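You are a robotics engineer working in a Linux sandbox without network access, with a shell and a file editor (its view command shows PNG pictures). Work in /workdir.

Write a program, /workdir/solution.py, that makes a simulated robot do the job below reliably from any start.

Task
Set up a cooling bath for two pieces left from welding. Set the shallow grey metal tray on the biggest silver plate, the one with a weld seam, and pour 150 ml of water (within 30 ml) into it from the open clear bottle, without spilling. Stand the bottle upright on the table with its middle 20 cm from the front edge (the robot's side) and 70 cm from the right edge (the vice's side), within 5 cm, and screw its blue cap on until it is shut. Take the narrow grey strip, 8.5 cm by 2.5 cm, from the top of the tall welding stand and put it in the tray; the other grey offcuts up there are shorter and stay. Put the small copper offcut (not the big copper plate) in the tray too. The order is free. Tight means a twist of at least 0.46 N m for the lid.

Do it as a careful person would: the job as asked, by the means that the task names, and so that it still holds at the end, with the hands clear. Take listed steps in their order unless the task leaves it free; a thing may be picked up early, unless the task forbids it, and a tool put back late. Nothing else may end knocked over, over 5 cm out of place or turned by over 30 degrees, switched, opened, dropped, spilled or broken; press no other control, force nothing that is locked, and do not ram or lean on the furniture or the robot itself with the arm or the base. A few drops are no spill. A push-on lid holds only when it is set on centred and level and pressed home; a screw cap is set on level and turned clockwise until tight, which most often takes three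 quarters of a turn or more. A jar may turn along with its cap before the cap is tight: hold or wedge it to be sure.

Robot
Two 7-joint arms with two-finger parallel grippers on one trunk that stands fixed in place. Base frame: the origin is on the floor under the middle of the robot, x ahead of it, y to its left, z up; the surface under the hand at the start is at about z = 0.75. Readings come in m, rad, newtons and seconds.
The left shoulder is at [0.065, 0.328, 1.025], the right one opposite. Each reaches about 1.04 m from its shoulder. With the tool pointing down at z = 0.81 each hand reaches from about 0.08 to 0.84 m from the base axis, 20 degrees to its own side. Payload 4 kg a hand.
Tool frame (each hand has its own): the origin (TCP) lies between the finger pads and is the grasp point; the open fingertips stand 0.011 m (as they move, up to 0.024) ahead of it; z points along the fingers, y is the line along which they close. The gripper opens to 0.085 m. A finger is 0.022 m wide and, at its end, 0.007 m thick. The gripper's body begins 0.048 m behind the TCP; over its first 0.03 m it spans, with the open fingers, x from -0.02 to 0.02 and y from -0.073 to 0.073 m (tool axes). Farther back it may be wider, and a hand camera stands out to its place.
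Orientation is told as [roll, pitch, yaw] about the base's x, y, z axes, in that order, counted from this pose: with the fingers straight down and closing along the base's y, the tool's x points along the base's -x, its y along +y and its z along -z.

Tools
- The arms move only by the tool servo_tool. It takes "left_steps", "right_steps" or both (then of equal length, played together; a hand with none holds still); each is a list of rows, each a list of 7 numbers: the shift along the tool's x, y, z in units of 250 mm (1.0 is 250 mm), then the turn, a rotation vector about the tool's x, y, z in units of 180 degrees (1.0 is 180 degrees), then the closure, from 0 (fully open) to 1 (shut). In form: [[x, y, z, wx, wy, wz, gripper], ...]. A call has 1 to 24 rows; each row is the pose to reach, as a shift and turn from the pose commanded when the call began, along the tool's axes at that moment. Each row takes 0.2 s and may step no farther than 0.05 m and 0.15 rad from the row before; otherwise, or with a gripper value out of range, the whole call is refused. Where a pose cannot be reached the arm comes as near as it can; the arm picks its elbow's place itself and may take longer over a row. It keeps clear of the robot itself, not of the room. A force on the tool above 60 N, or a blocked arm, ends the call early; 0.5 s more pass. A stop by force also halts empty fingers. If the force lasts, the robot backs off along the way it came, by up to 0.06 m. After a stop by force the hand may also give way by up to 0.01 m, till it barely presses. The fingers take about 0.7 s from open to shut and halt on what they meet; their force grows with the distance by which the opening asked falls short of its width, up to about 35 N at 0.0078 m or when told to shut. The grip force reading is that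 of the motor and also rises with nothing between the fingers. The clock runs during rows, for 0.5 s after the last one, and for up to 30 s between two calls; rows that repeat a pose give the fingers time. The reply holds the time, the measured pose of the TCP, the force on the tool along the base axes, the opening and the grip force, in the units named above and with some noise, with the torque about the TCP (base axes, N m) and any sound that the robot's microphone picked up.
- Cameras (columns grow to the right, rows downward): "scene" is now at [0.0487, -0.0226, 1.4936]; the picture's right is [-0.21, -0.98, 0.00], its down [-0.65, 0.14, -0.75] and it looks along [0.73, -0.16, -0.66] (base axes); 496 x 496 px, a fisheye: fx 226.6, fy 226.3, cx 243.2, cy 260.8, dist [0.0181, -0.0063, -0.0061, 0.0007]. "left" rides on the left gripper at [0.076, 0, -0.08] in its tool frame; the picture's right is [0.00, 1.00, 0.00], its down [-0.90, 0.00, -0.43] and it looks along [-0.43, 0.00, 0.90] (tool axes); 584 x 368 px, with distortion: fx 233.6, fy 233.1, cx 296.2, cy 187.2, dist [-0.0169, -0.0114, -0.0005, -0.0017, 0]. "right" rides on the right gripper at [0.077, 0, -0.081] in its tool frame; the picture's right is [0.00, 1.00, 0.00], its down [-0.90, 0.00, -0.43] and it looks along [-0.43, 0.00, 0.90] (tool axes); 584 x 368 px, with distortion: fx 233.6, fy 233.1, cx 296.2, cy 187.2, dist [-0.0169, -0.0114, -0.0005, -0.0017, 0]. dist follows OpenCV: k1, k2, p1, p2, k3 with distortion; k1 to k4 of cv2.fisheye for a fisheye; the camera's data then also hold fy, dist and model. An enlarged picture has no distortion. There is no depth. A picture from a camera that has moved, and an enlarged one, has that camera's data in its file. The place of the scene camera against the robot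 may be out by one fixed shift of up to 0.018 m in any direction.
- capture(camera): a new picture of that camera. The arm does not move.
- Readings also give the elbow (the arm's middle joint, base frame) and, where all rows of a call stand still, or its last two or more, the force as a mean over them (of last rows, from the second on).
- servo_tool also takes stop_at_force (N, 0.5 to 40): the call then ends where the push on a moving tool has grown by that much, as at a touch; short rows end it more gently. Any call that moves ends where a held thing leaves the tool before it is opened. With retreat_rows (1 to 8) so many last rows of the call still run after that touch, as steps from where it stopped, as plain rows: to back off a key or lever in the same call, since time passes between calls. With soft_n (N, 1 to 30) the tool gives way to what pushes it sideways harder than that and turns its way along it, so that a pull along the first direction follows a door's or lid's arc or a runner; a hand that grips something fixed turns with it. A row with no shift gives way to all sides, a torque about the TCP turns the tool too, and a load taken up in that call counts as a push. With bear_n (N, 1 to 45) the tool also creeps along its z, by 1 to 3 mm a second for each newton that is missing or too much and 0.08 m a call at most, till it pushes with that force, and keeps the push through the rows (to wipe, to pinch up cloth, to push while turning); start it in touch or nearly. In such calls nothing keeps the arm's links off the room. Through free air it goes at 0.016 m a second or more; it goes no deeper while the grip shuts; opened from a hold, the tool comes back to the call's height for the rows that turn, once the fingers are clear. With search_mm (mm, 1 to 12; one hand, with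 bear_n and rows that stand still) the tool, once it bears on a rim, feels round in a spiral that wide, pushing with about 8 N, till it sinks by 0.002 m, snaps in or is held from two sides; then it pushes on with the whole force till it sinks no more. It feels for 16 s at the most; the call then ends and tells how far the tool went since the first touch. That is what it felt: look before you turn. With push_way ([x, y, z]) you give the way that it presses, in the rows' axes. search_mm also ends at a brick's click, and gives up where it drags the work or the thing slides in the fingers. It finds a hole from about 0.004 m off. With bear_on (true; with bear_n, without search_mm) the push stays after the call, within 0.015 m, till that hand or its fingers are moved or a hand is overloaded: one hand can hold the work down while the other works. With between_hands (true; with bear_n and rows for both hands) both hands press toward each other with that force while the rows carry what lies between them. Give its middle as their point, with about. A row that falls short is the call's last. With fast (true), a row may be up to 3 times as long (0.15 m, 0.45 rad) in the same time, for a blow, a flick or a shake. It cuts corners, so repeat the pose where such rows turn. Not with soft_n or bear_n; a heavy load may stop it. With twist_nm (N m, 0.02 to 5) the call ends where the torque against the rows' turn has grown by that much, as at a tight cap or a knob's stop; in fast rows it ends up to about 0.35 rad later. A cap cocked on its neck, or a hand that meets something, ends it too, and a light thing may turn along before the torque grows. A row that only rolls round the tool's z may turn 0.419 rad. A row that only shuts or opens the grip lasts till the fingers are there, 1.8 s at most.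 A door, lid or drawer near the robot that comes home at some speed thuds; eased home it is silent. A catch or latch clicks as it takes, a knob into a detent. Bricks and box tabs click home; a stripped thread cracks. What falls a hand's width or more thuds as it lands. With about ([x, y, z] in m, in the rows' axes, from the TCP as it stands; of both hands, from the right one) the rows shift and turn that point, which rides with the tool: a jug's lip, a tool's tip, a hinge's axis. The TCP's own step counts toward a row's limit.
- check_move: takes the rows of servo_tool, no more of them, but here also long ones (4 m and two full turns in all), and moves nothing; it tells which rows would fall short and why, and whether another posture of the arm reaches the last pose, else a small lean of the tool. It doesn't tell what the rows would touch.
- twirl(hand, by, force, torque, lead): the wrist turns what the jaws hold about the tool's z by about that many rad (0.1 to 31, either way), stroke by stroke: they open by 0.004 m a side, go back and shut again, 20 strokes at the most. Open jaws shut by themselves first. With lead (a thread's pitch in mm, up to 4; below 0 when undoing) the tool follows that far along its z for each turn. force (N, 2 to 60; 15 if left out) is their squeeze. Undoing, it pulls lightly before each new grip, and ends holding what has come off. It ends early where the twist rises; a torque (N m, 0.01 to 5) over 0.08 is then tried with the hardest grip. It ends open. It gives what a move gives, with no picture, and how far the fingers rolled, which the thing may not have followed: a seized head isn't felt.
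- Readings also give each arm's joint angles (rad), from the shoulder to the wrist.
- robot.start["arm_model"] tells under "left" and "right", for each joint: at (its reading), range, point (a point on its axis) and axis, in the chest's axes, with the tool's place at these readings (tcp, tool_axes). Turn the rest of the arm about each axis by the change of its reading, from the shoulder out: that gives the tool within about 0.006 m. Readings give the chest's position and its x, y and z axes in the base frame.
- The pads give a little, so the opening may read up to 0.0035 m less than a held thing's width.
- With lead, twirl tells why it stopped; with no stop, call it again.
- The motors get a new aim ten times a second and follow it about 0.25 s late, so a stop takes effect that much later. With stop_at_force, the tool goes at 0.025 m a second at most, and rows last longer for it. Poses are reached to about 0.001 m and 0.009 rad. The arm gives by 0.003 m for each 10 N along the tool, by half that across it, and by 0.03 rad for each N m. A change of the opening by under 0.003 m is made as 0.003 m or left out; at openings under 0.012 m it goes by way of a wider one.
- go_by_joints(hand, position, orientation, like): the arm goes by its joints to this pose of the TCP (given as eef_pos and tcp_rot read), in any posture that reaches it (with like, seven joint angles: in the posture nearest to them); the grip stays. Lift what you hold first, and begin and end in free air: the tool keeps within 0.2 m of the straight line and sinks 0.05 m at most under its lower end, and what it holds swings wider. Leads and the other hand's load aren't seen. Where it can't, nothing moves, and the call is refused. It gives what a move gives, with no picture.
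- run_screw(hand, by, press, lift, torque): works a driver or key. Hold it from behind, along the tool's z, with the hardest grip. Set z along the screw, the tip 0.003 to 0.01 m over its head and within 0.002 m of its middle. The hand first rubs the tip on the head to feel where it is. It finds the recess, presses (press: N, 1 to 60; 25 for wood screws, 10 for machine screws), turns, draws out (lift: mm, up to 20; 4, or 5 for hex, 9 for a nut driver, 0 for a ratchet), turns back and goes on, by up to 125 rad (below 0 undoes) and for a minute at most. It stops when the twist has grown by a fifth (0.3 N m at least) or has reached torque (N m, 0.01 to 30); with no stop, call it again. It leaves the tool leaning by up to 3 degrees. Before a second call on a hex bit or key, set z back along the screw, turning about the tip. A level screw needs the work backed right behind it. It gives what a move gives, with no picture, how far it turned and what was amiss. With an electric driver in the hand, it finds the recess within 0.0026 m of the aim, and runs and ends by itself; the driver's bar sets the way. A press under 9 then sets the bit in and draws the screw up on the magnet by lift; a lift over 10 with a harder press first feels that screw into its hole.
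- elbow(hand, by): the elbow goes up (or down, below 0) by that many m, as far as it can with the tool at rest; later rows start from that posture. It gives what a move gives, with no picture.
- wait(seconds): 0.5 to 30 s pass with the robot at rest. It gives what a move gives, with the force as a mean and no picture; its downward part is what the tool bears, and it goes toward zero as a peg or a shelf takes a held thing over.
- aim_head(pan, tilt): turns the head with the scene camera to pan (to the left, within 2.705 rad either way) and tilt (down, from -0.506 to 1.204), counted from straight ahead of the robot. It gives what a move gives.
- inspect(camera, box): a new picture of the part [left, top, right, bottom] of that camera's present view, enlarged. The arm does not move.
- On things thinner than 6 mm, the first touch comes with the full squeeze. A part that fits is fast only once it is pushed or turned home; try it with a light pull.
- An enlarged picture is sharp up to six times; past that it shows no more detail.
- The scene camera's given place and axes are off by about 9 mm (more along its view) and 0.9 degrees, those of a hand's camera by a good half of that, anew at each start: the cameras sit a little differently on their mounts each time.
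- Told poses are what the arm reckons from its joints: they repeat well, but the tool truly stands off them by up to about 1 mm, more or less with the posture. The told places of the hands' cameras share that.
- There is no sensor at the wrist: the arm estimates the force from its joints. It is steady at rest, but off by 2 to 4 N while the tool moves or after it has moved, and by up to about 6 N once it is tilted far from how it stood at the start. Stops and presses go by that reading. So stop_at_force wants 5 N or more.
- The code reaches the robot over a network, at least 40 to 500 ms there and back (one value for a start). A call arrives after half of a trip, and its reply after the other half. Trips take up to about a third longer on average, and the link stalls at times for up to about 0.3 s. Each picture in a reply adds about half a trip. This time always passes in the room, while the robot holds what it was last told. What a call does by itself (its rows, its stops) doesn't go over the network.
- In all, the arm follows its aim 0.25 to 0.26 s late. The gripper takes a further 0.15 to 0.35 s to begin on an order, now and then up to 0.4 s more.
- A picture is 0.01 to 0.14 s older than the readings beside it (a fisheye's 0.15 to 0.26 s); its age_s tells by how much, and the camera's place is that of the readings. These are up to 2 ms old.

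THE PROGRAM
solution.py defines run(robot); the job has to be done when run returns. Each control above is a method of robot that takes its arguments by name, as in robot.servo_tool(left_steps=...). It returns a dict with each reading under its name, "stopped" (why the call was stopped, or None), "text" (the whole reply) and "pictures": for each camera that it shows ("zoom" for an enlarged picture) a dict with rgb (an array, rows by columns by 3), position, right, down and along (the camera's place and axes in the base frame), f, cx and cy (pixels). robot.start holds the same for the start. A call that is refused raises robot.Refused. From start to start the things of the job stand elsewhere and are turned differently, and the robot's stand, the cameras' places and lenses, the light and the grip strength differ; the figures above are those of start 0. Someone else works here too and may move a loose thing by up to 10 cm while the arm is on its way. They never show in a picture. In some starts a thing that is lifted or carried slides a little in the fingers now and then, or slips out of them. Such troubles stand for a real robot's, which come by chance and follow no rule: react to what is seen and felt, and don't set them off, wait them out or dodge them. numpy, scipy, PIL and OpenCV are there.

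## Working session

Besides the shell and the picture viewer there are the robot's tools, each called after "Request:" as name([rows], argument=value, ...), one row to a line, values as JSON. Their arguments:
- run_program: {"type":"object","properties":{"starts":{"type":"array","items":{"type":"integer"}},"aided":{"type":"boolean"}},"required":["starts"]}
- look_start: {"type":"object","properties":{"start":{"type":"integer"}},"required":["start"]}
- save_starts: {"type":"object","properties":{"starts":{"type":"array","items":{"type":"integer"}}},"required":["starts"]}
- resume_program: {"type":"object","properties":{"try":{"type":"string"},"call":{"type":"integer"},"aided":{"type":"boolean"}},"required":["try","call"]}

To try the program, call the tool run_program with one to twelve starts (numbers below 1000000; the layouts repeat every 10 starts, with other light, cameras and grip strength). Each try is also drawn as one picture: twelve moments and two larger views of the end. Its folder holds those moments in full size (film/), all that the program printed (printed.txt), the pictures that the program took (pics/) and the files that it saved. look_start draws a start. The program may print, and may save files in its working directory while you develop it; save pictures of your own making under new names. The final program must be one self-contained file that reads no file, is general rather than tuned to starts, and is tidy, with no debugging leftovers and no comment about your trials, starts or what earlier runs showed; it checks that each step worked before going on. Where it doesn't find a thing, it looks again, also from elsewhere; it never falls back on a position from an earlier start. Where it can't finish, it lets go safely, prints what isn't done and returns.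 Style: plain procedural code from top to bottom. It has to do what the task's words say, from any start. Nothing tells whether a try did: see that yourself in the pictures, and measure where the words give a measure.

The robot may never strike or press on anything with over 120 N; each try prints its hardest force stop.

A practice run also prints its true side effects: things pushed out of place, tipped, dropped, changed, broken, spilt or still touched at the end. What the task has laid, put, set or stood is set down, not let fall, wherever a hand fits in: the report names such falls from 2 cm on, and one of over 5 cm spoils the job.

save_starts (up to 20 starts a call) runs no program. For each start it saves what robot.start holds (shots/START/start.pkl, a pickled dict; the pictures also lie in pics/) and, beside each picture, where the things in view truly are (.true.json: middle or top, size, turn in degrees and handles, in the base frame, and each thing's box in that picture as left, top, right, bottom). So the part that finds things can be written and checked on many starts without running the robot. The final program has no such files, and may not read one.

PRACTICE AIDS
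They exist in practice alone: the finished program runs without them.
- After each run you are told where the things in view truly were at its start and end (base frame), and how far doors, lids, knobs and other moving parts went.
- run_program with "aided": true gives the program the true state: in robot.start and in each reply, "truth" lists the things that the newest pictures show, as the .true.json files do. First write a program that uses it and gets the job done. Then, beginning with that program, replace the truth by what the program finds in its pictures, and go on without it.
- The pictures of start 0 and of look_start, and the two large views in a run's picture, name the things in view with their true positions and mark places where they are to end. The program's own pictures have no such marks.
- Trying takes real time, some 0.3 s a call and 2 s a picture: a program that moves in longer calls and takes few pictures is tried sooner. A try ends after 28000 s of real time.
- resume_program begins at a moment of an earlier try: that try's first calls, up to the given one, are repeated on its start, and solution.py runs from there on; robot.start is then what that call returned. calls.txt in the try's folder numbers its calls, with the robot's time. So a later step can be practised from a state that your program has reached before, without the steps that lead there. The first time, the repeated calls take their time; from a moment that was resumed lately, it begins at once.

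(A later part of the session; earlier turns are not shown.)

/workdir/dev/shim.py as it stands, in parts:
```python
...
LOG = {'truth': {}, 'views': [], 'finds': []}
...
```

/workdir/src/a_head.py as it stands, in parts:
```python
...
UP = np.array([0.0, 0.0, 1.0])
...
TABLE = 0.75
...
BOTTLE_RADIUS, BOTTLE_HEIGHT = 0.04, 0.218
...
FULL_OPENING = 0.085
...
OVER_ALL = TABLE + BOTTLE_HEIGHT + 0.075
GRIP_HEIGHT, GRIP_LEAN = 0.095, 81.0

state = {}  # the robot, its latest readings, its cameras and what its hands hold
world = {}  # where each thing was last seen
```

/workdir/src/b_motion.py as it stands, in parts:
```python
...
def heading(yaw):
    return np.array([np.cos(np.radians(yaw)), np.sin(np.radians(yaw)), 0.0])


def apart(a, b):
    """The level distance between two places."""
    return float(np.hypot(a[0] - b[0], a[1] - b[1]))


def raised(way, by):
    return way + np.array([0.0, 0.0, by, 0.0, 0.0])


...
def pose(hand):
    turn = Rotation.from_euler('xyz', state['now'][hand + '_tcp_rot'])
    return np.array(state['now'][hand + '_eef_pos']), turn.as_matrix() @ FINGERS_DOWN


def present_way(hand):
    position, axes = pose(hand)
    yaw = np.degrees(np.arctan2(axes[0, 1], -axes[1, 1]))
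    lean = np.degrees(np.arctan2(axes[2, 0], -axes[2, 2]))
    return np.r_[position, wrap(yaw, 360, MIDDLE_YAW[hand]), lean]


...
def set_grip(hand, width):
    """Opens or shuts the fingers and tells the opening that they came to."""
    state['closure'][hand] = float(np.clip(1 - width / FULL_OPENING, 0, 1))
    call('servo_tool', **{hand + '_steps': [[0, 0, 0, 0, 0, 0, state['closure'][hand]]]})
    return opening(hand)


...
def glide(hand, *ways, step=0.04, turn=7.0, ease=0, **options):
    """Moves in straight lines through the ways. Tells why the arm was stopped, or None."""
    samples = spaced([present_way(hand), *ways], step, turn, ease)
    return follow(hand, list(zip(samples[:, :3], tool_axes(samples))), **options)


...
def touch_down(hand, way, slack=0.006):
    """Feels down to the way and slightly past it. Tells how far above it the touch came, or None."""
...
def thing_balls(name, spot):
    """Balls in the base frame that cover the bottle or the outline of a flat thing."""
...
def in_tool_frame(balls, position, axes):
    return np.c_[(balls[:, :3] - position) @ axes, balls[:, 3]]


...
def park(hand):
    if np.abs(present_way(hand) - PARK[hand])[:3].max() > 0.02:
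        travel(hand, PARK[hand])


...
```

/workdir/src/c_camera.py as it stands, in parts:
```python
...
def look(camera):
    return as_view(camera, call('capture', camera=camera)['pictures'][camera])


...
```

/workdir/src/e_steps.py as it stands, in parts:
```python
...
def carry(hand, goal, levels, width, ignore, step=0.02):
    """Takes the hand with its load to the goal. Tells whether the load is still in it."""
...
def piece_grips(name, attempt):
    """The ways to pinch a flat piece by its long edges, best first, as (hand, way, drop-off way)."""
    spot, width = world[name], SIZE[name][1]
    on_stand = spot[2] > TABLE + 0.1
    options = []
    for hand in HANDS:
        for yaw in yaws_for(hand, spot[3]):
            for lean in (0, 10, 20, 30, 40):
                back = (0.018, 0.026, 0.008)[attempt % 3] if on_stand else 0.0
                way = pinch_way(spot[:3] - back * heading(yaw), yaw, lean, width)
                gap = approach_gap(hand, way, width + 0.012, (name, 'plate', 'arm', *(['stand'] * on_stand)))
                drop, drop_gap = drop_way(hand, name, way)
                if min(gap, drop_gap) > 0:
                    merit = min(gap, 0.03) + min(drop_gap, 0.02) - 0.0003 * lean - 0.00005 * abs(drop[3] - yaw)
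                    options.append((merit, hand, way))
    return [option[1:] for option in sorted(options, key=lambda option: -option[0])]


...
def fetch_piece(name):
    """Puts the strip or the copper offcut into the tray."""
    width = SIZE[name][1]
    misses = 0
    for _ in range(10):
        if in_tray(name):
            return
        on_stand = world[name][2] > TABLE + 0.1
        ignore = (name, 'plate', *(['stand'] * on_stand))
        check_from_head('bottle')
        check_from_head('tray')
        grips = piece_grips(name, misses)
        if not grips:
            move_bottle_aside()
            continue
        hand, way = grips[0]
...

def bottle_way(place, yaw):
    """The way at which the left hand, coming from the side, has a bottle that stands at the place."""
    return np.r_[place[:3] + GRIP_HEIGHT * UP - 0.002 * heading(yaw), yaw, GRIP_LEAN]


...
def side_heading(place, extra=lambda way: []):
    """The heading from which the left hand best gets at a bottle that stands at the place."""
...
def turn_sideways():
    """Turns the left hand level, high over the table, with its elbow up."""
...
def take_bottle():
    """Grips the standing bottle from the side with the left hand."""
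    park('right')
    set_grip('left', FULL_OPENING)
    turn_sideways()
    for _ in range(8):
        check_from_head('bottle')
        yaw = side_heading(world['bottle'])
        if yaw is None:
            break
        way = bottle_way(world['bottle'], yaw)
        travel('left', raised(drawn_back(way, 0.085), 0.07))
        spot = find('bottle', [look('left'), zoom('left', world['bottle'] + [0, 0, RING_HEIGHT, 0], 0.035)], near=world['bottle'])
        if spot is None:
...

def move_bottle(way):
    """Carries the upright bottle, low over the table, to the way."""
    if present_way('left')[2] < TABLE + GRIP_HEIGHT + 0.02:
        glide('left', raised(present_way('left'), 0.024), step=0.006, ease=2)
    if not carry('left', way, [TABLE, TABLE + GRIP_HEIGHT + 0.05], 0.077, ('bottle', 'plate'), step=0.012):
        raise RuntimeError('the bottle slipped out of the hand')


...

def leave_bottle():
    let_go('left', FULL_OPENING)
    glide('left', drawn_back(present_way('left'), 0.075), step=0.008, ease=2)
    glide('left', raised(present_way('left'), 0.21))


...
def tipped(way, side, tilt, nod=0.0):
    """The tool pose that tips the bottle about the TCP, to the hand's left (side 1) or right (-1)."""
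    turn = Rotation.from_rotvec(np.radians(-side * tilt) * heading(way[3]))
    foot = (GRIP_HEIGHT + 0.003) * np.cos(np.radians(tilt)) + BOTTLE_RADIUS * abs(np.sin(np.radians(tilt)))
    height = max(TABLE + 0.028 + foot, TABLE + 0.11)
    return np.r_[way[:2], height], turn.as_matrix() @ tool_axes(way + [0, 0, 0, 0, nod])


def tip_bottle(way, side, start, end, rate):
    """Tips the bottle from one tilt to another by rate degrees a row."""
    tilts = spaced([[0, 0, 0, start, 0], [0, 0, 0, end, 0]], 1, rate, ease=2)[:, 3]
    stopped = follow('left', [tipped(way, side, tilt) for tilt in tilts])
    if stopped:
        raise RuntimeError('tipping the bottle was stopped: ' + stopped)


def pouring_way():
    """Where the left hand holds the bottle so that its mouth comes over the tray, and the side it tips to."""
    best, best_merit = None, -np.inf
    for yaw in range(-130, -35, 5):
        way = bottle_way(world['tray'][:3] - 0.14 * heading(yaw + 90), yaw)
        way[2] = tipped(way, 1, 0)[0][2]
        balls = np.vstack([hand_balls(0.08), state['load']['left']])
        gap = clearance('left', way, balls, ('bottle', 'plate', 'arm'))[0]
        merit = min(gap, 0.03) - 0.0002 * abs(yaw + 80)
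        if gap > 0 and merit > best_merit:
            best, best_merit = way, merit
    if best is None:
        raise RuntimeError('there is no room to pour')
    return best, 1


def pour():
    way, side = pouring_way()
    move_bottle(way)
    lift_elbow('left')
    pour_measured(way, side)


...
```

```bash
cd /workdir; cat dev/truthfind.py dev/shim.py dev/mont.py dev/cam.py
```

```text
def calibrate(views): pass
def find_table(views): return spot_of(LOG['truth']['table'])
def find(name, views, near=None):
    t = LOG['truth'].get(name)
    LOG['finds'].append(dict(name=name, views=[v['id'] for v in views], near=None if near is None else np.array(near), world={k: v.copy() for k, v in world.items()}, truth=t))
    return None if t is None else spot_of(t)
def find_ring(views, near):
    LOG['finds'].append(dict(name='ring', views=[v['id'] for v in views], near=near, truth=LOG['truth']['bottle']))
    return spot_of(LOG['truth']['bottle'])[:3] + RING_HEIGHT * UP
def cap_in_hand(view):
    LOG['finds'].append(dict(name='held cap', views=[view['id']], truth=LOG['truth']['cap']))
    return spot_of(LOG['truth']['cap'])[:3] - pose('right')[0]
def level_views(way, side):
    vs = []
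    for a, b in ((0, 0), (0, 20), (20, -20)):
        if a != b: tip_bottle(way, side, a, b, 2.5)
        call('wait', seconds=2)
        p, R = pose('left'); vs.append(zoom('left', p + R @ [0.01, 0, 0], 0.045))
    look('left'); zoom('scene', way[:3], 0.14)
    tip_bottle(way, side, -20, 0, 2.5)
    LOG['finds'].append(dict(name='level', views=[v['id'] for v in vs], truth=LOG['truth']['bottle']))
def pour_measured(way, side):
    level_views(way, side)
    tip_bottle(way, side, 0, 55, 3.0)
    tip_bottle(way, side, 55, 86, 0.6)
    call('wait', seconds=7); zoom('scene', way[:3] + [0.08, 0, -0.03], 0.16)
    tip_bottle(way, side, 86, 0, 3.0)
    level_views(way, side)


# ======== development only
import pickle
TRUE = {'sample tray': 'tray', 'welded sample plate': 'plate', 'water bottle': 'bottle', 'run-off strip': 'strip', 'copper offcut': 'copper', 'lid': 'cap', 'welding table': 'table'}
LOG = {'truth': {}, 'views': [], 'finds': []}
def spot_of(t):
    n = TRUE[t['name']]; yaw = t['yaw'] + (90 if t['size'][1] > t['size'][0] else 0)
    if n == 'table': return np.array([t['centre'][0] - 1.493 / 2, t['centre'][1] - 1.547 / 2, 0.75, 0.0])
    return np.array([*t['centre'][:2], t['centre'][2] - t['size'][2] / 2, yaw], float)
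def note_truth(reply):
    for t in reply.get('truth', []):
        if t['name'] in TRUE:
            n = TRUE[t['name']]; old = LOG['truth'].get(n)
            if old and (np.abs(np.array(old['centre']) - t['centre']).max() > 0.002 or abs(old['tilt'] - t['tilt']) > 1): print('   truth', state['now'].get('clock'), n, t['centre'], t['yaw'], t['tilt'])
            LOG['truth'][n] = t
_call = call
def call(tool, **a):
    r = _call(tool, **a); note_truth(r); LOG['n'] = LOG.get('n', 0) + 1
    if 'clock' in r:
        h = a.get('hand') or ('left' if 'left_steps' in a else 'right')
        ex = [l for l in r['text'].split('\n') if not l.startswith(('left', 'right', 'chest', 'head', 'clock', 'stopped'))]
        print(LOG['n'], r['clock'], tool[:5], h[0], len(a.get(h + '_steps', [])), np.round(present_way(h), 4).tolist()[:3], np.round(present_way(h)[3:], 1), 'w', r[h + '_grip_width'], 'Fz', r[h + '_force'][2], 'q', np.round(r[h + '_joint angles'], 1).tolist(), 'ez', r[h + '_elbow'][2], (r['stopped'] or '')[:75], ex or '')
    return r
_as_view = as_view
def as_view(camera, picture):
    v = _as_view(camera, picture); v['truth'] = dict(LOG['truth']); v['id'] = len(LOG['views']); v['call'] = LOG.get('n', 0)
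    v['tool'] = {h: pose(h) for h in HANDS}; v['width'] = {h: opening(h) for h in HANDS}
    LOG['views'].append(v); return v
def traced(name):
    f = globals()[name]
    def g(*a, **k):
        print('>>', name, [x for x in a if isinstance(x, (str, int, float))]); return f(*a, **k)
    globals()[name] = g
for _n in ('survey', 'search', 'find_strip_on_stand', 'fetch_piece', 'lay_in_tray', 'move_tray', 'set_tray_down', 'take_bottle', 'pour', 'stand_bottle', 'screw_cap_on', 'seat_cap', 'leave_bottle', 'move_bottle_aside'):
    if _n in globals(): traced(_n)
_run = run
def run(robot):
    state['now'] = {}; note_truth(robot.start)
    try: _run(robot)
    finally:
        for v in LOG['views']: v['rgb'] = cv2.imencode('.png', v['rgb'])[1]
        LOG['fix'] = state['mount fix']
        pickle.dump(LOG, open('log.pkl', 'wb'))
import sys
from PIL import Image, ImageDraw
def mont(files,out,n=2,scale=1.0):
    ims=[Image.open(f).convert('RGB') for f in files]
    ims=[im.resize((int(im.width*scale),int(im.height*scale))) for im in ims]
    w=max(i.width for i in ims);h=max(i.height for i in ims)
    M=Image.new('RGB',(w*n,h*((len(ims)+n-1)//n)))
    d=ImageDraw.Draw(M)
    for i,im in enumerate(ims):
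        M.paste(im,((i%n)*w,(i//n)*h)); d.text(((i%n)*w+3,(i//n)*h+3),files[i].replace('runs/','').replace('/pics',''),fill=(255,255,0))
    M.save(out)
if __name__=='__main__':
    mont(sys.argv[3:],'/tmp/m.png',int(sys.argv[1]),float(sys.argv[2]))
import numpy as np, cv2, json
from PIL import Image
def loadpic(f):
    f=f.replace('.png','')
    d=json.load(open(f+'.json')); d={k:(np.array(v) if isinstance(v,list) else v) for k,v in d.items()}
    d['rgb']=np.array(Image.open(f+'.png').convert('RGB')); return d
def project(pic, P):
    P = np.asarray(P, float) - pic['position']
    x, y, z = P @ pic['right'], P @ pic['down'], P @ pic['along']
    if pic.get('model') == 'fisheye':
        r = np.hypot(x, y) + 1e-12
        t = np.arctan2(r, z); k = pic['dist']
        s = t * (1 + k[0] * t**2 + k[1] * t**4 + k[2] * t**6 + k[3] * t**8) / r
        x, y = x * s, y * s
    else:
        bad = z < 0.005
        x, y = x / np.maximum(z, 0.005), y / np.maximum(z, 0.005)
        if 'dist' in pic:
            k = pic['dist']; r2 = x * x + y * y; bad = bad | (r2 > 3)
            s = 1 + k[0] * r2 + k[1] * r2**2 + k[4] * r2**3
            x, y = x * s + 2 * k[2] * x * y + k[3] * (r2 + 2 * x * x), y * s + k[2] * (r2 + 2 * y * y) + 2 * k[3] * x * y
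        x = np.where(bad, -99, x)
    return np.stack([pic['f'] * x + pic['cx'], pic.get('fy', pic['f']) * y + pic['cy']], -1)
def ortho(pic, x0, x1, y0, y1, z, res):
    X, Y = np.meshgrid(np.arange(x1, x0, -res), np.arange(y1, y0, -res), indexing='ij')
    uv = project(pic, np.stack([X, Y, np.full_like(X, z)], -1)).astype(np.float32)
    return cv2.remap(pic['rgb'], uv[..., 0], uv[..., 1], cv2.INTER_CUBIC)
def gridded(im,x0,x1,y0,y1,res,step=0.05):
    im=im.copy()
    for x in np.arange(np.ceil(x0/step)*step,x1,step):
        v=int((x1-x)/res); cv2.line(im,(0,v),(8,v),(255,255,0)); cv2.putText(im,'%.2f'%x,(10,v+4),0,0.35,(255,255,0))
    for y in np.arange(np.ceil(y0/step)*step,y1,step):
        u=int((y1-y)/res); cv2.line(im,(u,0),(u,8),(255,255,0)); cv2.putText(im,'%.2f'%y,(u-12,20),0,0.35,(255,255,0))
    return im
```

```bash
cd /workdir; python - <<'E'
import re
s=open('src/e_steps.py').read()
s=s.replace("on_stand = spot[2] > TABLE + 0.1","on_stand = bool(spot[2] > TABLE + 0.1)").replace("on_stand = world[name][2] > TABLE + 0.1","on_stand = bool(world[name][2] > TABLE + 0.1)")
open('src/e_steps.py','w').write(s)
E
cat > dev/build.sh <<'E'
#!/bin/sh
cd /workdir
case "$1" in
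 truth) cat src/a_head.py src/b_motion.py src/c_camera.py src/e_steps.py dev/truthfind.py dev/shim.py > solution.py;;
 log) cat src/*.py dev/shim.py > solution.py;;
 final) cat src/*.py > solution.py;;
esac
python -m py_compile solution.py
E
chmod +x dev/build.sh; dev/build.sh truth; cat runs/007_start1/printed.txt | tail -30; ls runs/007_start1
```

```text
13 31.0 servo l 6 [0.36, 0.1791, 1.0801] [-19.9  19.9] w 0.0851 Fz 1.0 q [-0.4, -0.2, -0.7, 2.0, -0.2, 1.0, 0.1] ez 1.4329  
15 34.8 servo l 13 [0.4198, 0.0799, 1.0512] [-110.2   15.6] w 0.0851 Fz 0.7 q [-0.1, 0.4, -0.8, 1.5, -0.0, 1.3, 1.3] ez 1.4171  
17 40.6 servo l 23 [0.3302, 0.1506, 1.0501] [50.1  5.2] w 0.0851 Fz -0.1 q [0.2, 0.1, -0.5, 1.8, 0.1, 1.3, -1.6] ez 1.4449  
19 43.8 servo l 8 [0.3593, 0.4004, 1.1394] [0.1 0.1] w 0.0851 Fz 0.2 q [-0.2, -0.0, 0.1, 1.6, -0.0, 1.6, 0.2] ez 1.445  
20 46.2 servo r 8 [0.4206, -0.5497, 1.0595] [-50.  25.] w 0.0851 Fz 2.1 q [-0.2, 0.0, 0.2, 1.9, 0.3, 0.8, -0.6] ez 1.4462  
22 49.3 servo r 9 [0.4991, -0.1991, 1.0496] [10.  19.5] w 0.0851 Fz 0.0 q [0.2, 0.1, -0.2, 1.8, 0.1, 0.9, -0.2] ez 1.441  
24 53.5 servo r 15 [0.3799, -0.1205, 1.0503] [110.   15.5] w 0.0851 Fz 1.6 q [-0.0, 0.2, -0.4, 1.7, -0.2, 1.3, 1.6] ez 1.438  
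26 57.9 servo r 16 [0.3802, -0.5006, 1.1025] [-0.1 -0.2] w 0.0851 Fz -0.2 q [-0.4, 0.1, 0.1, 1.5, -0.0, 1.5, 0.5] ez 1.4429  
>> find_strip_on_stand []
27 60.0 servo l 7 [0.5564, 0.3572, 1.2849] [-0.2 41.8] w 0.0851 Fz -1.4 q [-0.1, -0.0, 0.0, 1.4, -0.1, 1.1, 0.1] ez 1.4452  
29 62.3 servo l 3 [0.5652, 0.2483, 1.2846] [20.2 38.4] w 0.0851 Fz 0.1 q [0.3, 0.1, -0.1, 1.2, 0.5, 1.4, -0.8] ez 1.4421  
>> fetch_piece ['strip']
Traceback (most recent call last):
  File "solution.py", line 1101, in run
    try: _run(robot)
         ~~~~^^^^^^^
  File "solution.py", line 1025, in run
    fetch_piece('strip')
    ~~~~~~~~~~~^^^^^^^^^
  File "solution.py", line 1094, in g
    print('>>', name, [x for x in a if isinstance(x, (str, int, float))]); return f(*a, **k)
                                                                                  ~^^^^^^^^^
  File "solution.py", line 645, in fetch_piece
    ignore = (name, 'plate', *(['stand'] * on_stand))
                               ~~~~~~~~~~^~~~~~~~~~
TypeError: can't multiply sequence by non-int of type 'numpy.bool'
calls.txt
film
film.png
log.pkl
pics
printed.txt
solution.py
```

Request:
run_program(starts=[1], aided=true)

```text
start 1: the program crashed; ended at 317 s after 163 calls; force stops 0; side effects: water bottle is still touched; water bottle/cap is still touched; picture: runs/008_start1/film.png
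truly, at the start (base frame, m): sample tray middle [0.331, 0.083, 0.765], turned 64.0 degrees; welded sample plate middle [0.695, -0.24, 0.753], turned 89.0 degrees; water bottle middle [0.39, -0.207, 0.859], turned -127.0 degrees; welding table middle [0.997, -0.126, 0.375], turned -90.0 degrees; run-off strip middle [0.672, 0.297, 1.161], turned -90.0 degrees; copper offcut middle [0.282, -0.067, 0.752], turned -12.0 degrees; stainless shim middle [0.667, 0.375, 1.161], turned -76.0 degrees; air valve middle [0.49, 0.441, 0.814], turned to 0.0 degrees (shut 0.0, open 90.0); jig lever middle [0.38, 0.551, 0.819], turned to 0.0 degrees (shut 0.0, open 90.0); lid middle [0.47, -0.32, 0.758], turned -90.0 degrees; steel offcut middle [0.765, 0.307, 1.162], turned -86.0 degrees; scouring pad middle [0.61, -0.39, 0.761]
truly, at the end (base frame, m): sample tray middle [0.696, -0.24, 0.771], turned 89.0 degrees; water bottle middle [0.45, -0.2, 0.859], turned -131.0 degrees; welding table middle [0.997, -0.126, 0.375], turned -90.0 degrees; run-off strip middle [0.717, -0.24, 0.761], turned -1.0 degrees; lid middle [0.471, -0.319, 0.788], turned -90.0 degrees; scouring pad middle [0.61, -0.39, 0.761]; steel block middle [0.71, -0.39, 0.775], turned -85.0 degrees; marker pen middle [0.59, -0.57, 0.759], turned -75.0 degrees; 3 mm test coupon middle [0.65, -0.005, 0.751], turned -88.0 degrees; 3 mm test coupon middle [0.65, 0.065, 0.751], turned -93.0 degrees; wire brush middle [0.835, -0.25, 0.77], turned -86.0 degrees; 1.5 mm test coupon middle [0.765, -0.005, 0.751], turned -91.0 degrees; pliers middle [0.772, -0.6, 0.758], turned -100.0 degrees; 1.5 mm test coupon middle [0.765, 0.065, 0.751], turned -87.0 degrees
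truly, parts that move: air valve turns from 0 (shut) to 90 (open) degrees: 0 at the start, 0 to 0 on the way, 0 at the end; jig lever turns from 0 (shut) to 90 (open) degrees: 0 at the start, 0 to 0 on the way, 0 at the end; vice screw handle turns from 0 (shut) to 2448 (open) degrees: 0 at the start, 0 to 0 on the way, 0 at the end; vice jaw slides from 0 (shut) to 34 (open) mm: 0 at the start, 0 to 0 on the way, 0 at the end
3.2 servo l 20 [0.4504, -0.1974, 0.868] [-95.   81.2] w 0.0789 Fz -1.5 q [0.4, 1.1, -0.2, 1.7, 1.3, -1.1, -0.2] ez 1.208 stopped in row 4 (left hand): the force on the tool changed by as much as w 
>> screw_cap_on []
155 304.6 servo r 1 [0.3818, -0.5, 1.1003] [0.2 0. ] w 0.0548 Fz 0.4 q [-0.9, 0.1, -0.5, 1.5, 0.1, 1.5, 0.4] ez 1.4419  
156 308.8 servo r 11 [0.4525, -0.3311, 0.8513] [29.9  0.1] w 0.0548 Fz 0.5 q [-0.4, 0.5, -0.5, 2.0, 0.4, 0.7, 0.2] ez 1.39  
159 310.7 servo r 2 [0.4703, -0.3197, 0.8007] [30.2 -0.2] w 0.0548 Fz 1.6 q [-0.3, 0.7, -0.4, 1.9, 0.5, 0.6, 0.1] ez 1.36  
160 311.7 servo r 1 [0.4701, -0.3199, 0.8011] [30.2 -0.1] w 0.0548 Fz 1.9 q [-0.3, 0.7, -0.4, 1.9, 0.5, 0.6, 0.1] ez 1.36  
161 313.5 servo r 5 [0.4691, -0.3203, 0.7766] [29.8  0.2] w 0.0548 Fz 2.4 q [-0.3, 0.7, -0.4, 2.0, 0.5, 0.6, 0.0] ez 1.3491  
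162 315.4 servo r 1 [0.4692, -0.3204, 0.7768] [29.8  0.2] w 0.0376 Fz 2.4 q [-0.3, 0.7, -0.4, 2.0, 0.5, 0.6, 0.0] ez 1.3489  
   truth 317.2 cap [0.471, -0.319, 0.788] -90.0 0
163 317.2 servo r 5 [0.4703, -0.3201, 0.8066] [29.8  0.2] w 0.0376 Fz -0.9 q [-0.3, 0.6, -0.4, 1.9, 0.4, 0.6, 0.1] ez 1.364  
>> seat_cap []
Traceback (most recent call last):
  File "solution.py", line 1101, in run
    try: _run(robot)
         ~~~~^^^^^^^
  File "solution.py", line 1031, in run
    screw_cap_on()
    ~~~~~~~~~~~~^^
  File "solution.py", line 1094, in g
    print('>>', name, [x for x in a if isinstance(x, (str, int, float))]); return f(*a, **k)
                                                                                  ~^^^^^^^^^
  File "solution.py", line 978, in screw_cap_on
    if opening('right') > width / 2 and seat_cap():
                                        ~~~~~~~~^^
  File "solution.py", line 1094, in g
    print('>>', name, [x for x in a if isinstance(x, (str, int, float))]); return f(*a, **k)
                                                                                  ~^^^^^^^^^
  File "solution.py", line 1001, in seat_cap
    if not carry('right', way, [TABLE], width, ('cap',)):
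           ~~~~~^^^^^^^^^^^^^^^^^^^^^^^^^^^^^^^^^^^^^^^^
  File "solution.py", line 563, in carry
    raise RuntimeError('the %s hand has no free way with its load' % hand)
RuntimeError: the right hand has no free way with its load
```

```bash
cd /workdir; cut -c1-230 runs/008_start1/printed.txt | sed -n 18,150p | sed -e 's/ q \[[^]]*\]//' 
```

```text
27 62.4 servo l 7 [0.5547, 0.3576, 1.2868] [ 0.1 42. ] w 0.0851 Fz 0.1 ez 1.4449  
29 64.5 servo l 3 [0.5653, 0.2484, 1.2848] [20.1 38.3] w 0.0851 Fz 0.1 ez 1.4419  
>> fetch_piece ['strip']
33 67.6 servo l 1 [0.5653, 0.2486, 1.2845] [20.  38.2] w 0.0343 Fz 0.3 ez 1.4418  
34 69.4 servo l 4 [0.6368, 0.2977, 1.2611] [-0.1 20.1] w 0.0343 Fz 0.1 ez 1.3949  
37 71.5 servo l 2 [0.6548, 0.2964, 1.2213] [ 0.  19.6] w 0.0343 Fz 0.1 ez 1.3939  
38 72.4 servo l 1 [0.6565, 0.2975, 1.2219] [-0.1 20.2] w 0.0343 Fz -0.3 ez 1.3951  
39 73.4 servo l 1 [0.6562, 0.2963, 1.2222] [ 0.  20.2] w 0.0343 Fz -0.7 ez 1.395  
40 74.4 servo l 1 [0.6564, 0.2978, 1.2217] [-0.1 19.6] w 0.0343 Fz -0.4 ez 1.3929  
41 76.4 servo l 6 [0.6555, 0.2967, 1.1923] [-0.  20.2] w 0.0343 Fz 0.9 ez 1.401  
42 78.6 servo l 6 [0.6558, 0.2967, 1.1857] [ 0.4 20.1] w 0.0343 Fz 1.5 ez 1.402 stopped in row 6 (left hand): the force on the tool changed by as much as w 
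43 79.6 servo l 1 [0.6558, 0.2966, 1.1857] [ 0.4 20.2] w 0.0343 Fz 1.3 ez 1.402  
44 81.0 servo l 1 [0.6559, 0.2971, 1.1863] [ 0.4 20.2] w 0.0261 Fz 1.5 ez 1.4019  
>> lay_in_tray ['left', 'strip', True]
   truth 83.4 strip [0.672, 0.297, 1.211] -90.0 0
45 83.4 servo l 8 [0.6561, 0.2968, 1.2363] [ 0.4 20.2] w 0.0261 Fz -1.0 ez 1.39  
   truth 86.8 strip [0.501, 0.236, 1.211] -90.0 0
46 86.8 servo l 13 [0.4848, 0.2358, 1.236] [ 0.4 20.2] w 0.0261 Fz 0.2 ez 1.444  
   truth 92.9 strip [0.359, 0.086, 0.828] -30.0 3
48 92.9 servo l 24 [0.3512, 0.0714, 0.8546] [59.7 20.3] w 0.0261 Fz -0.1 ez 1.3799  
   truth 94.3 strip [0.349, 0.075, 0.803] -26.0 3
49 94.3 servo l 3 [0.3422, 0.0606, 0.8292] [63.8 20.4] w 0.0261 Fz -0.9 ez 1.364  
   truth 96.7 strip [0.35, 0.074, 0.767] -26.0 4
52 96.7 servo l 4 [0.3425, 0.0592, 0.7933] [63.9 19.9] w 0.0261 Fz 0.3 ez 1.347  
   truth 99.5 strip [0.35, 0.074, 0.755] -26.0 0
53 99.5 servo l 11 [0.3427, 0.0593, 0.7805] [64.1 20.2] w 0.0261 Fz 2.4 ez 1.3391 stopped in row 10 (left hand): the force on the tool changed by as much as  
54 100.9 servo l 1 [0.3427, 0.0593, 0.7804] [64.1 20.2] w 0.0363 Fz 1.5 ez 1.3391  
55 102.5 servo l 4 [0.3342, 0.0413, 0.8543] [64.  20.3] w 0.0363 Fz 0.6 ez 1.3721  
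>> fetch_piece ['copper']
60 105.3 servo l 1 [0.3343, 0.0418, 0.8539] [64.1 20.3] w 0.0363 Fz 0.6 ez 1.371  
61 111.0 servo l 24 [0.2959, -0.0298, 1.043] [-67.3   4.1] w 0.0363 Fz 0.2 ez 1.4229  
62 113.8 servo l 10 [0.2858, -0.0481, 0.8494] [-1.02e+02 -1.00e-01] w 0.0363 Fz 0.3 ez 1.3549  
65 115.8 servo l 2 [0.2824, -0.0667, 0.8084] [-101.9   -0.2] w 0.0363 Fz -0.2 ez 1.3309  
66 116.8 servo l 1 [0.2822, -0.0676, 0.8103] [-1.019e+02 -1.000e-01] w 0.0363 Fz -0.3 ez 1.332  
67 118.0 servo l 1 [0.2819, -0.0672, 0.8098] [-102.3    0.3] w 0.0363 Fz -0.5 ez 1.3321  
68 120.1 servo l 7 [0.2819, -0.0668, 0.7792] [-1.02e+02 -1.00e-01] w 0.0363 Fz 0.1 ez 1.3171  
69 122.2 servo l 6 [0.2818, -0.0665, 0.773] [-1.02e+02 -1.00e-01] w 0.0363 Fz -0.4 ez 1.314 stopped in row 6 (left hand): the force on the tool changed by as much as w 
70 123.2 servo l 1 [0.2818, -0.0667, 0.773] [-1.02e+02 -1.00e-01] w 0.0363 Fz -0.1 ez 1.314  
71 124.5 servo l 1 [0.2822, -0.0669, 0.7742] [-1.019e+02 -1.000e-01] w 0.0261 Fz 2.9 ez 1.314  
>> lay_in_tray ['left', 'copper', False]
   truth 126.9 copper [0.282, -0.067, 0.801] -12.0 0
72 126.9 servo l 8 [0.2819, -0.0669, 0.8234] [-1.02e+02 -1.00e-01] w 0.0261 Fz -2.0 ez 1.339  
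   truth 130.5 copper [0.312, 0.093, 0.805] -26.0 0
74 130.5 servo l 12 [0.3121, 0.0927, 0.8267] [-115.7   -0.2] w 0.0261 Fz 0.6 ez 1.3781  
   truth 132.9 copper [0.312, 0.092, 0.769] -26.0 0
77 132.9 servo l 4 [0.3117, 0.0922, 0.7913] [-116.1    0. ] w 0.0261 Fz 0.6 ez 1.3611  
   truth 135.7 copper [0.313, 0.092, 0.756] -26.0 0
78 135.7 servo l 11 [0.3126, 0.092, 0.778] [-116.1    0. ] w 0.0261 Fz 0.8 ez 1.3549 stopped in row 10 (left hand): the force on the tool changed by as much as  
79 137.1 servo l 1 [0.3126, 0.0919, 0.778] [-116.    0.] w 0.036 Fz -0.1 ez 1.3549  
80 138.8 servo l 4 [0.3209, 0.1107, 0.8527] [-116.   -0.] w 0.036 Fz 0.1 ez 1.3911  
>> move_tray []
85 145.8 servo l 22 [0.3623, 0.3988, 1.14] [-0.  -0.4] w 0.036 Fz 0.4 ez 1.446  
86 147.4 servo r 1 [0.3812, -0.4991, 1.0987] [0.1 0.1] w 0.0251 Fz 0.7 ez 1.4431  
87 152.3 servo r 20 [0.2645, 0.0924, 0.858] [64.  0.] w 0.0251 Fz 2.3 ez 1.356  
90 154.4 servo r 2 [0.2742, 0.1107, 0.8141] [64.  0.] w 0.0251 Fz 1.3 ez 1.3292  
91 156.6 servo r 7 [0.2742, 0.1109, 0.7838] [64.1 -0.1] w 0.0251 Fz 1.9 ez 1.3128  
92 158.2 servo r 1 [0.2742, 0.1107, 0.7839] [63.9 -0.1] w 0.0026 Fz 2.9 ez 1.3141  
>> set_tray_down ['right', 90]
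   truth 160.9 tray [0.33, 0.083, 0.799] 64.0 1
   truth 160.9 strip [0.35, 0.074, 0.789] -26.0 1
   truth 160.9 copper [0.312, 0.092, 0.791] -26.0 1
93 160.9 servo r 6 [0.2735, 0.1111, 0.8192] [64.  0.] w 0.0026 Fz -4.0 ez 1.3292  
   truth 167.0 tray [0.592, -0.11, 0.794] 82.0 1
   truth 167.0 strip [0.613, -0.112, 0.783] -8.0 1
   truth 167.0 copper [0.572, -0.107, 0.785] -7.0 1
95 167.0 servo r 24 [0.5291, -0.1018, 0.8189] [82.5  0. ] w 0.0033 Fz -3.6 ez 1.3039  
   truth 171.1 tray [0.695, -0.239, 0.794] 89.0 1
   truth 171.1 strip [0.717, -0.239, 0.784] -1.0 1
   truth 171.1 copper [0.675, -0.238, 0.786] -1.0 1
96 171.1 servo r 13 [0.632, -0.2382, 0.8194] [89.2  0.2] w 0.0033 Fz -2.3 ez 1.265  
   truth 172.3 tray [0.695, -0.239, 0.776] 89.0 1
   truth 172.3 strip [0.716, -0.239, 0.766] -1.0 1
   truth 172.3 copper [0.674, -0.239, 0.768] -1.0 1
97 172.3 servo r 2 [0.6318, -0.2391, 0.8014] [89.2  0.2] w 0.0033 Fz -3.9 ez 1.257  
   truth 174.3 tray [0.695, -0.24, 0.771] 89.0 0
   truth 174.3 strip [0.716, -0.24, 0.761] -1.0 0
   truth 174.3 copper [0.675, -0.24, 0.762] -1.0 0
98 174.3 servo r 11 [0.6314, -0.2388, 0.7947] [88.7  0. ] w 0.0026 Fz -1.8 ez 1.2548 stopped in row 6 (right hand): the force on the tool changed by as much as  
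99 176.0 servo r 8 [0.6316, -0.2386, 0.7948] [88.7 -0.1] w 0.0026 Fz -1.0 ez 1.2548 stopped in row 4 (right hand): the force on the tool changed by as much as  
100 177.4 servo r 1 [0.6317, -0.2386, 0.7949] [88.7 -0.1] w 0.0201 Fz 0.3 ez 1.2531  
101 179.2 servo r 5 [0.631, -0.2593, 0.8697] [88.7 -0. ] w 0.0201 Fz 0.6 ez 1.2901  
>> take_bottle []
104 184.5 servo r 18 [0.3814, -0.5003, 1.1004] [0.4 0.1] w 0.0201 Fz -0.1 ez 1.442  
105 186.3 servo l 1 [0.3624, 0.399, 1.1399] [-0.1 -0.4] w 0.0851 Fz -0.5 ez 1.446  
106 190.1 servo l 11 [0.4204, -0.0195, 1.1006] [-43.9   0. ] w 0.0851 Fz -0.8 ez 1.378  
107 195.9 servo l 12 [0.4998, -0.1007, 1.0791] [-44.3  80.7] w 0.0851 Fz 2.1 ez 1.4099  
108 198.1 servo l 7 [0.4201, -0.1199, 1.0796] [-89.4  81.2] w 0.0851 Fz 1.2 ez 1.3869  
110 200.3 servo l 5 [0.396, -0.121, 0.9147] [-95.3  81.2] w 0.0851 Fz 1.9 ez 1.2681  
113 202.7 servo l 4 [0.3964, -0.1452, 0.8447] [-95.3  81.2] w 0.0851 Fz 2.2 ez 1.2019  
115 204.5 servo l 3 [0.3929, -0.1646, 0.8455] [-94.8  80.5] w 0.0851 Fz 1.3 ez 1.2039  
116 205.4 servo l 1 [0.3943, -0.1656, 0.8451] [-94.8  81.1] w 0.0851 Fz 2.5 ez 1.2  
117 206.4 servo l 1 [0.3934, -0.1644, 0.8445] [-95.2  81.1] w 0.0851 Fz 1.8 ez 1.2  
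118 209.3 servo l 11 [0.39, -0.2057, 0.845] [-94.9  81.1] w 0.0851 Fz 1.9 ez 1.1971  
119 211.4 servo l 1 [0.3903, -0.2052, 0.8451] [-94.9  81.1] w 0.0792 Fz 1.9 ez 1.1971  
>> pour []
   truth 214.9 bottle [0.39, -0.208, 0.861] -130.0 0
120 214.9 servo l 7 [0.3902, -0.2054, 0.8696] [-94.8  81.1] w 0.0789 Fz 2.0 ez 1.2198  
   truth 219.2 bottle [0.558, -0.266, 0.868] -116.0 0
121 219.2 servo l 18 [0.5578, -0.2633, 0.8772] [-80.2  80.8] w 0.0789 Fz -2.8 ez 1.195  
122 222.0 wait r 0 [0.3818, -0.5, 1.1003] [0.2 0. ] w 0.0201 Fz -0.1 ez 1.4419  
   truth 225.6 bottle [0.555, -0.265, 0.875] -114.0 20
124 225.6 servo l 11 [0.558, -0.2618, 0.8835] [-79.9  81.2] w 0.0789 Fz -1.5 ez 1.189  
125 228.3 wait r 0 [0.3817, -0.5, 1.1003] [0.2 0. ] w 0.0201 Fz -0.1 ez 1.4419  
   truth 233.5 bottle [0.561, -0.265, 0.874] -114.0 20
127 233.5 servo l 19 [0.5571, -0.2624, 0.8829] [-80.   80.9] w 0.0789 Fz -1.9 ez 1.207  
128 236.4 wait r 0 [0.3818, -0.5, 1.1003] [0.2 0. ] w 0.0201 Fz 0.0 ez 1.4419  
   truth 240.5 bottle [0.559, -0.265, 0.867] -115.0 0
132 240.5 servo l 11 [0.5584, -0.262, 0.8756] [-79.9  81.1] w 0.0789 Fz -1.3 ez 1.193  
   truth 245.5 bottle [0.551, -0.267, 0.863] -102.0 55
133 245.5 servo l 21 [0.5578, -0.2627, 0.8678] [-79.4  80.4] w 0.0789 Fz -1.7 ez 1.148  
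   truth 251.9 bottle [0.55, -0.267, 0.856] -95.0 69
134 251.9 servo l 24 [0.5578, -0.2628, 0.8596] [-80.1  81. ] w 0.0789 Fz -2.4 ez 1.1271  
   truth 257.4 bottle [0.55, -0.267, 0.858] -85.0 83
135 257.4 servo l 24 [0.5579, -0.2627, 0.859] [-79.7  80.5] w 0.0789 Fz -1.1 ez 1.113  
   truth 259.4 bottle [0.55, -0.267, 0.858] -83.0 86
136 259.4 servo l 6 [0.5581, -0.2628, 0.8588] [-79.3  80.1] w 0.0789 Fz -2.1 ez 1.1099  
137 267.2 wait r 0 [0.3817, -0.5, 1.1003] [0.2 0. ] w 0.0201 Fz 0.3 ez 1.4419  
   truth 273.2 bottle [0.555, -0.265, 0.876] -114.0 18
139 273.2 servo l 24 [0.5573, -0.2621, 0.8841] [-80.2  81. ] w 0.0789 Fz -1.8 ez 1.1899  
   truth 275.4 bottle [0.557, -0.264, 0.867] -115.0 0
140 275.4 servo l 7 [0.5568, -0.2616, 0.8763] [-79.9  81.4] w 0.0789 Fz -1.4 ez 1.1922  
141 278.1 wait r 0 [0.3817, -0.5, 1.1003] [0.2 0. ] w 0.0201 Fz 0.3 ez 1.4419  
   truth 281.6 bottle [0.555, -0.266, 0.875] -114.0 20
143 281.6 servo l 11 [0.558, -0.2623, 0.8839] [-80.2  80.7] w 0.0789 Fz -1.6 ez 1.19  
144 284.3 wait r 0 [0.3817, -0.5, 1.1003] [0.2 0. ] w 0.0201 Fz 0.3 ez 1.4419  
   truth 289.5 bottle [0.561, -0.265, 0.875] -114.0 20
146 289.5 servo l 19 [0.5575, -0.2629, 0.883] [-79.9  81.2] w 0.0789 Fz -1.7 ez 1.2051  
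147 292.2 wait r 0 [0.3818, -0.5, 1.1003] [0.2 0. ] w 0.0201 Fz 0.3 ez 1.4419  
   truth 296.4 bottle [0.558, -0.266, 0.868] -115.0 0
151 296.4 servo l 11 [0.5577, -0.2629, 0.8767] [-80.   80.8] w 0.0789 Fz -1.9 ez 1.1949  
>> stand_bottle []
   truth 300.0 bottle [0.45, -0.2, 0.86] -131.0 0
152 300.0 servo l 14 [0.4508, -0.197, 0.8687] [-95.   81.2] w 0.0789 Fz -2.9 ez 1.2091  
```

View /workdir/runs/008_start1/film.png

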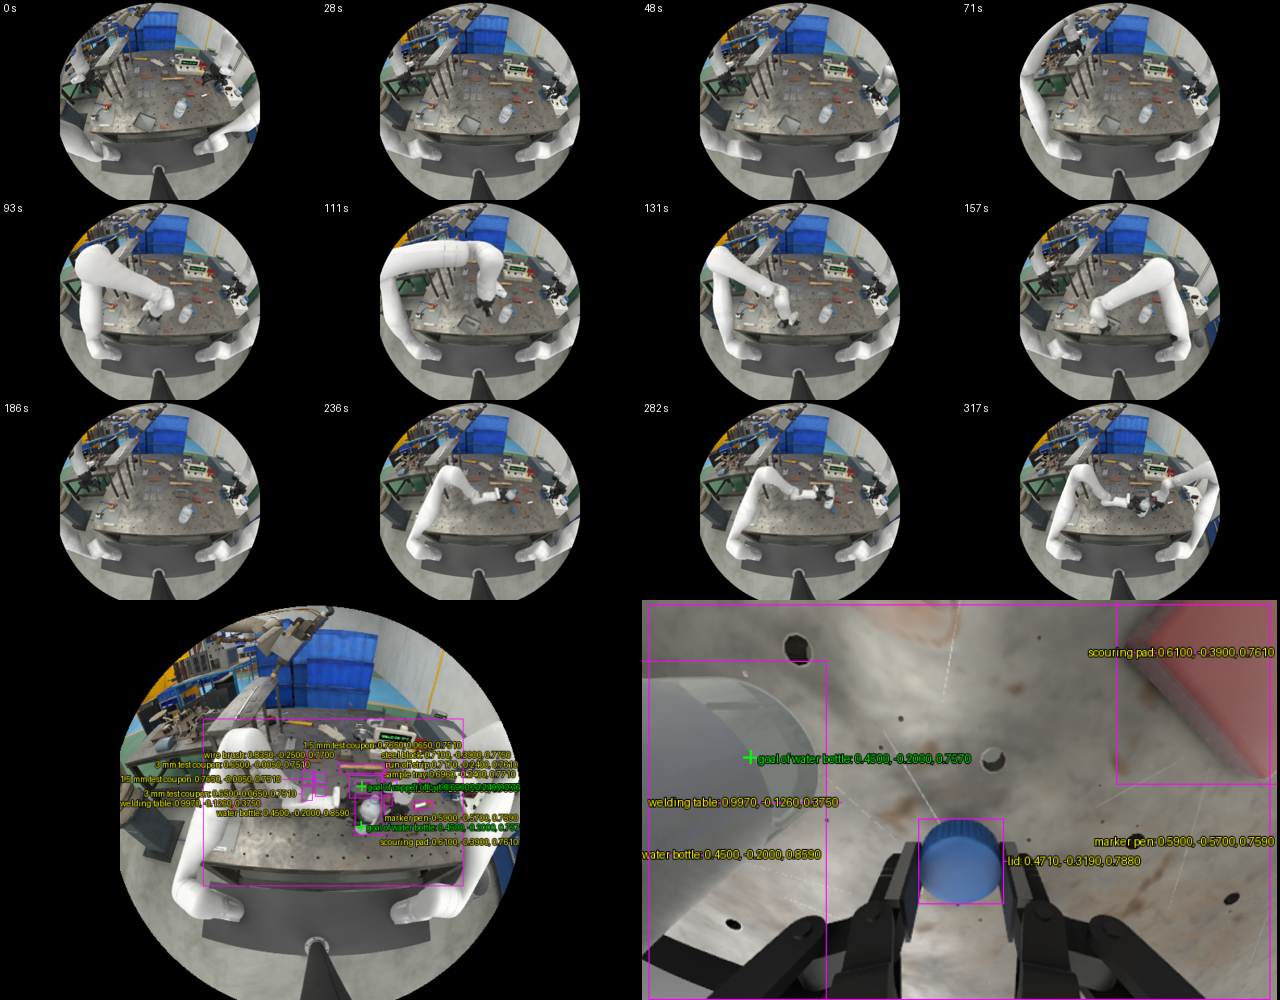

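```bash
cd /workdir; cat > dev/lg.py <<'E'
import pickle, sys, numpy as np, cv2, glob
from PIL import Image, ImageDraw
def load(run):
    d = glob.glob('/workdir/runs/%03d_*' % run)[0] if isinstance(run, int) else run
    L = pickle.load(open(d + '/log.pkl', 'rb'))
    for v in L['views']: v['rgb'] = cv2.imdecode(v['rgb'], cv2.IMREAD_UNCHANGED)
    L['dir'] = d
    return L
def show(ims, n=3, scale=1.0, labels=None, out='/tmp/m.png'):
    ims = [Image.fromarray(np.clip(i, 0, 255).astype(np.uint8)).convert('RGB') for i in ims]
    ims = [im.resize((int(im.width * scale), int(im.height * scale)), Image.LANCZOS) for im in ims]
    w = max(i.width for i in ims); h = max(i.height for i in ims)
    M = Image.new('RGB', (w * n, h * ((len(ims) + n - 1) // n))); d = ImageDraw.Draw(M)
    for i, im in enumerate(ims):
        M.paste(im, ((i % n) * w, (i // n) * h))
        if labels: d.text(((i % n) * w + 3, (i // n) * h + 3), str(labels[i]), fill=(255, 255, 0))
    M.save(out)
def program(*parts):
    g = {}
    for p in parts or sorted(glob.glob('/workdir/src/*.py')): exec(compile(open(p).read(), p, 'exec'), g)
    return g
E
python - <<'E'
import sys; sys.path.insert(0,'dev')
from lg import *
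L=load(8)
for f in L['finds']: print(f['name'], f['views'], end='; ')
lv=[f for f in L['finds'] if f['name']=='level']
ids=[]
for f in lv: ids+=f['views']+[f['views'][-1]+1]
show([L['views'][i]['rgb'] for i in ids],4,0.6,ids)
E
```

```text
bottle [0, 1, 2, 3, 4, 5, 6, 7, 8, 9, 10, 11, 12]; tray [0, 1, 2, 3, 4, 5, 6, 7, 8, 9, 10, 11, 12]; plate [0, 1, 2, 3, 4, 5, 6, 7, 8, 9, 10, 11, 12]; cap [0, 1, 2, 3, 4, 5, 6, 7, 8, 9, 10, 11, 12]; copper [0, 1, 2, 3, 4, 5, 6, 7, 8, 9, 10, 11, 12]; strip [13, 14]; bottle [15]; tray [16]; strip [17, 18]; bottle [19]; tray [20, 21]; strip [22, 23]; bottle [24]; tray [25]; copper [26, 27]; bottle [28]; tray [29, 30]; copper [31, 32]; bottle [33]; plate [34]; tray [35, 36]; bottle [37]; tray [38, 39]; bottle [40]; bottle [41, 42]; bottle [43]; level [44, 45, 46]; level [50, 51, 52]; cap [55, 56]; 
```

View /tmp/m.png

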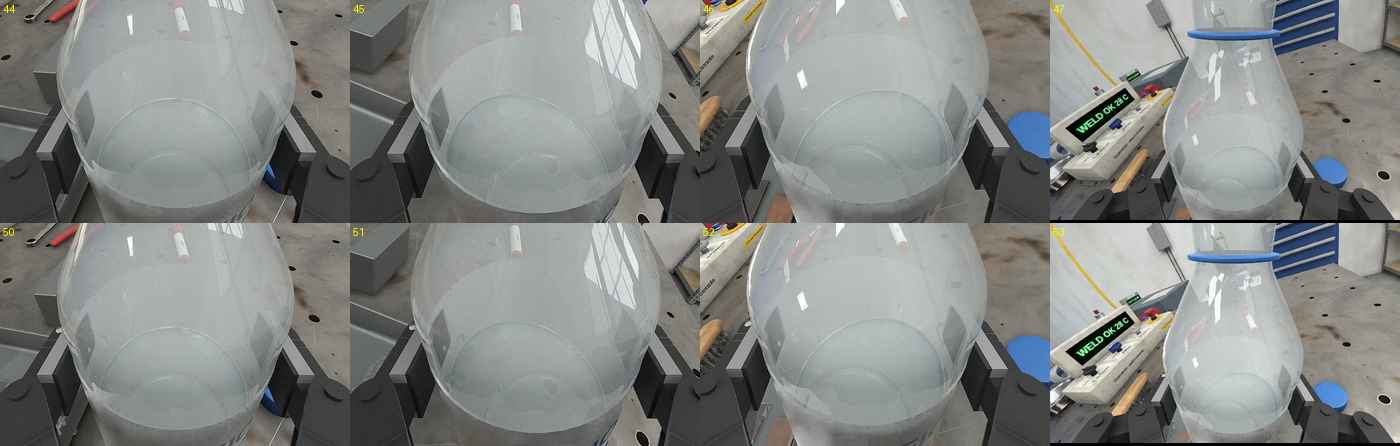

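```bash
cd /workdir; python - <<'E'
s=open('src/e_steps.py').read()
s=s.replace("""def bottle_way(place, yaw):
    \"\"\"The way at which the left hand, coming from the side, has a bottle that stands at the place.\"\"\"
    return np.r_[place[:3] + GRIP_HEIGHT * UP - 0.002 * heading(yaw), yaw, GRIP_LEAN]""",
"""def bottle_way(place, yaw):
    \"\"\"The way at which the left hand, coming from the side, has a bottle that stands at the place.\"\"\"
    return np.r_[place[:3] + state['grip height'] * UP - 0.002 * heading(yaw), yaw, GRIP_LEAN]""")
s=s.replace("""    park('right')
    set_grip('left', FULL_OPENING)
    turn_sideways()""","""    park('right')
    set_grip('left', FULL_OPENING)
    state['grip height'] = GRIP_HEIGHT
    turn_sideways()""")
a=s.index("def move_bottle(way):"); b=s.index("def leave_bottle")
s=s[:a]+'''def check_bottle_in_hand():
    """Looks how the upright bottle sits in the left hand. Tells how far it has slid since the last look."""
    foot = bottle_in_hand(look('left'))
    if foot is None:
        raise RuntimeError('the bottle slipped out of the hand')
    position, axes = pose('left')
    slid = position[2] - foot[2] - state['grip height']
    state['grip height'] += slid
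    state['load']['left'] = in_tool_frame(thing_balls('bottle', foot), position, axes)
    return slid


def move_bottle(place, yaw):
    """Carries the upright bottle, low over the table, to above the place."""
    for _ in range(12):
        here, goal = present_way('left'), raised(bottle_way(place, yaw), CARRY_GAP)
        if goal[2] - here[2] > 0.004:
            glide('left', raised(here, goal[2] - here[2]), step=0.006, ease=2)
        elif apart(here, goal) > 0.004 or abs(here[3] - yaw) > 2:
            carry('left', goal, [TABLE, goal[2] + 0.035], 0.077, ('bottle', 'plate'), step=0.012)
        else:
            return
        check_bottle_in_hand()
    raise RuntimeError('the bottle could not be carried')


def stand_bottle(place):
    """Stands the bottle that the left hand has at the place, and keeps hold of it."""
    yaw = side_heading(place)
    move_bottle(place, yaw)
    touch_down('left', bottle_way(place, yaw), slack=0.015)
    world['bottle'] = np.r_[pose('left')[0][:2] + 0.002 * heading(yaw)[:2], TABLE, 0]


'''+s[b:]
s=s.replace("foot = (GRIP_HEIGHT + 0.003) * np.cos","foot = (state['grip height'] + 0.003) * np.cos")
s=s.replace("""        way = bottle_way(world['tray'][:3] - 0.14 * heading(yaw + 90), yaw)
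        way[2] = tipped(way, 1, 0)[0][2]""","""        reach = BOTTLE_HEIGHT - state['grip height'] + 0.025
        way = bottle_way(world['tray'][:3] - reach * heading(yaw + 90), yaw)
        way[2] = tipped(way, 1, 0)[0][2]""")
s=s.replace("""    way, side = pouring_way()
    move_bottle(way)
""","""    move_bottle(world['bottle'], present_way('left')[3])
    way, side = pouring_way()
    move_bottle(np.r_[way[:2], TABLE], way[3])
    way, side = pouring_way()
    glide('left', way, step=0.01)
""")
s=s.replace("if not carry('right', way, [TABLE], width, ('cap',)):","if not carry('right', way, [way[2]], width, ('cap',)):")
open('src/e_steps.py','w').write(s)
s=open('src/a_head.py').read()
s=s.replace("GRIP_HEIGHT, GRIP_LEAN = 0.095, 81.0","GRIP_HEIGHT, GRIP_LEAN = 0.095, 81.0\nCARRY_GAP = 0.028")
open('src/a_head.py','w').write(s)
s=open('dev/truthfind.py').read()
s+='''def bottle_in_hand(view):
    LOG['finds'].append(dict(name='held bottle', views=[view['id']], truth=LOG['truth']['bottle']))
    return np.array(LOG['truth']['bottle']['centre']) - 0.109 * UP
'''
s=s.replace("tip_bottle(way, side, 55, 86, 0.6)","tip_bottle(way, side, 55, 89, 0.6)").replace("tip_bottle(way, side, 86, 0, 3.0)","tip_bottle(way, side, 89, 0, 3.0); check_bottle_in_hand()")
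open('dev/truthfind.py','w').write(s)
E
dev/build.sh truth
```

```text
(no output)
```

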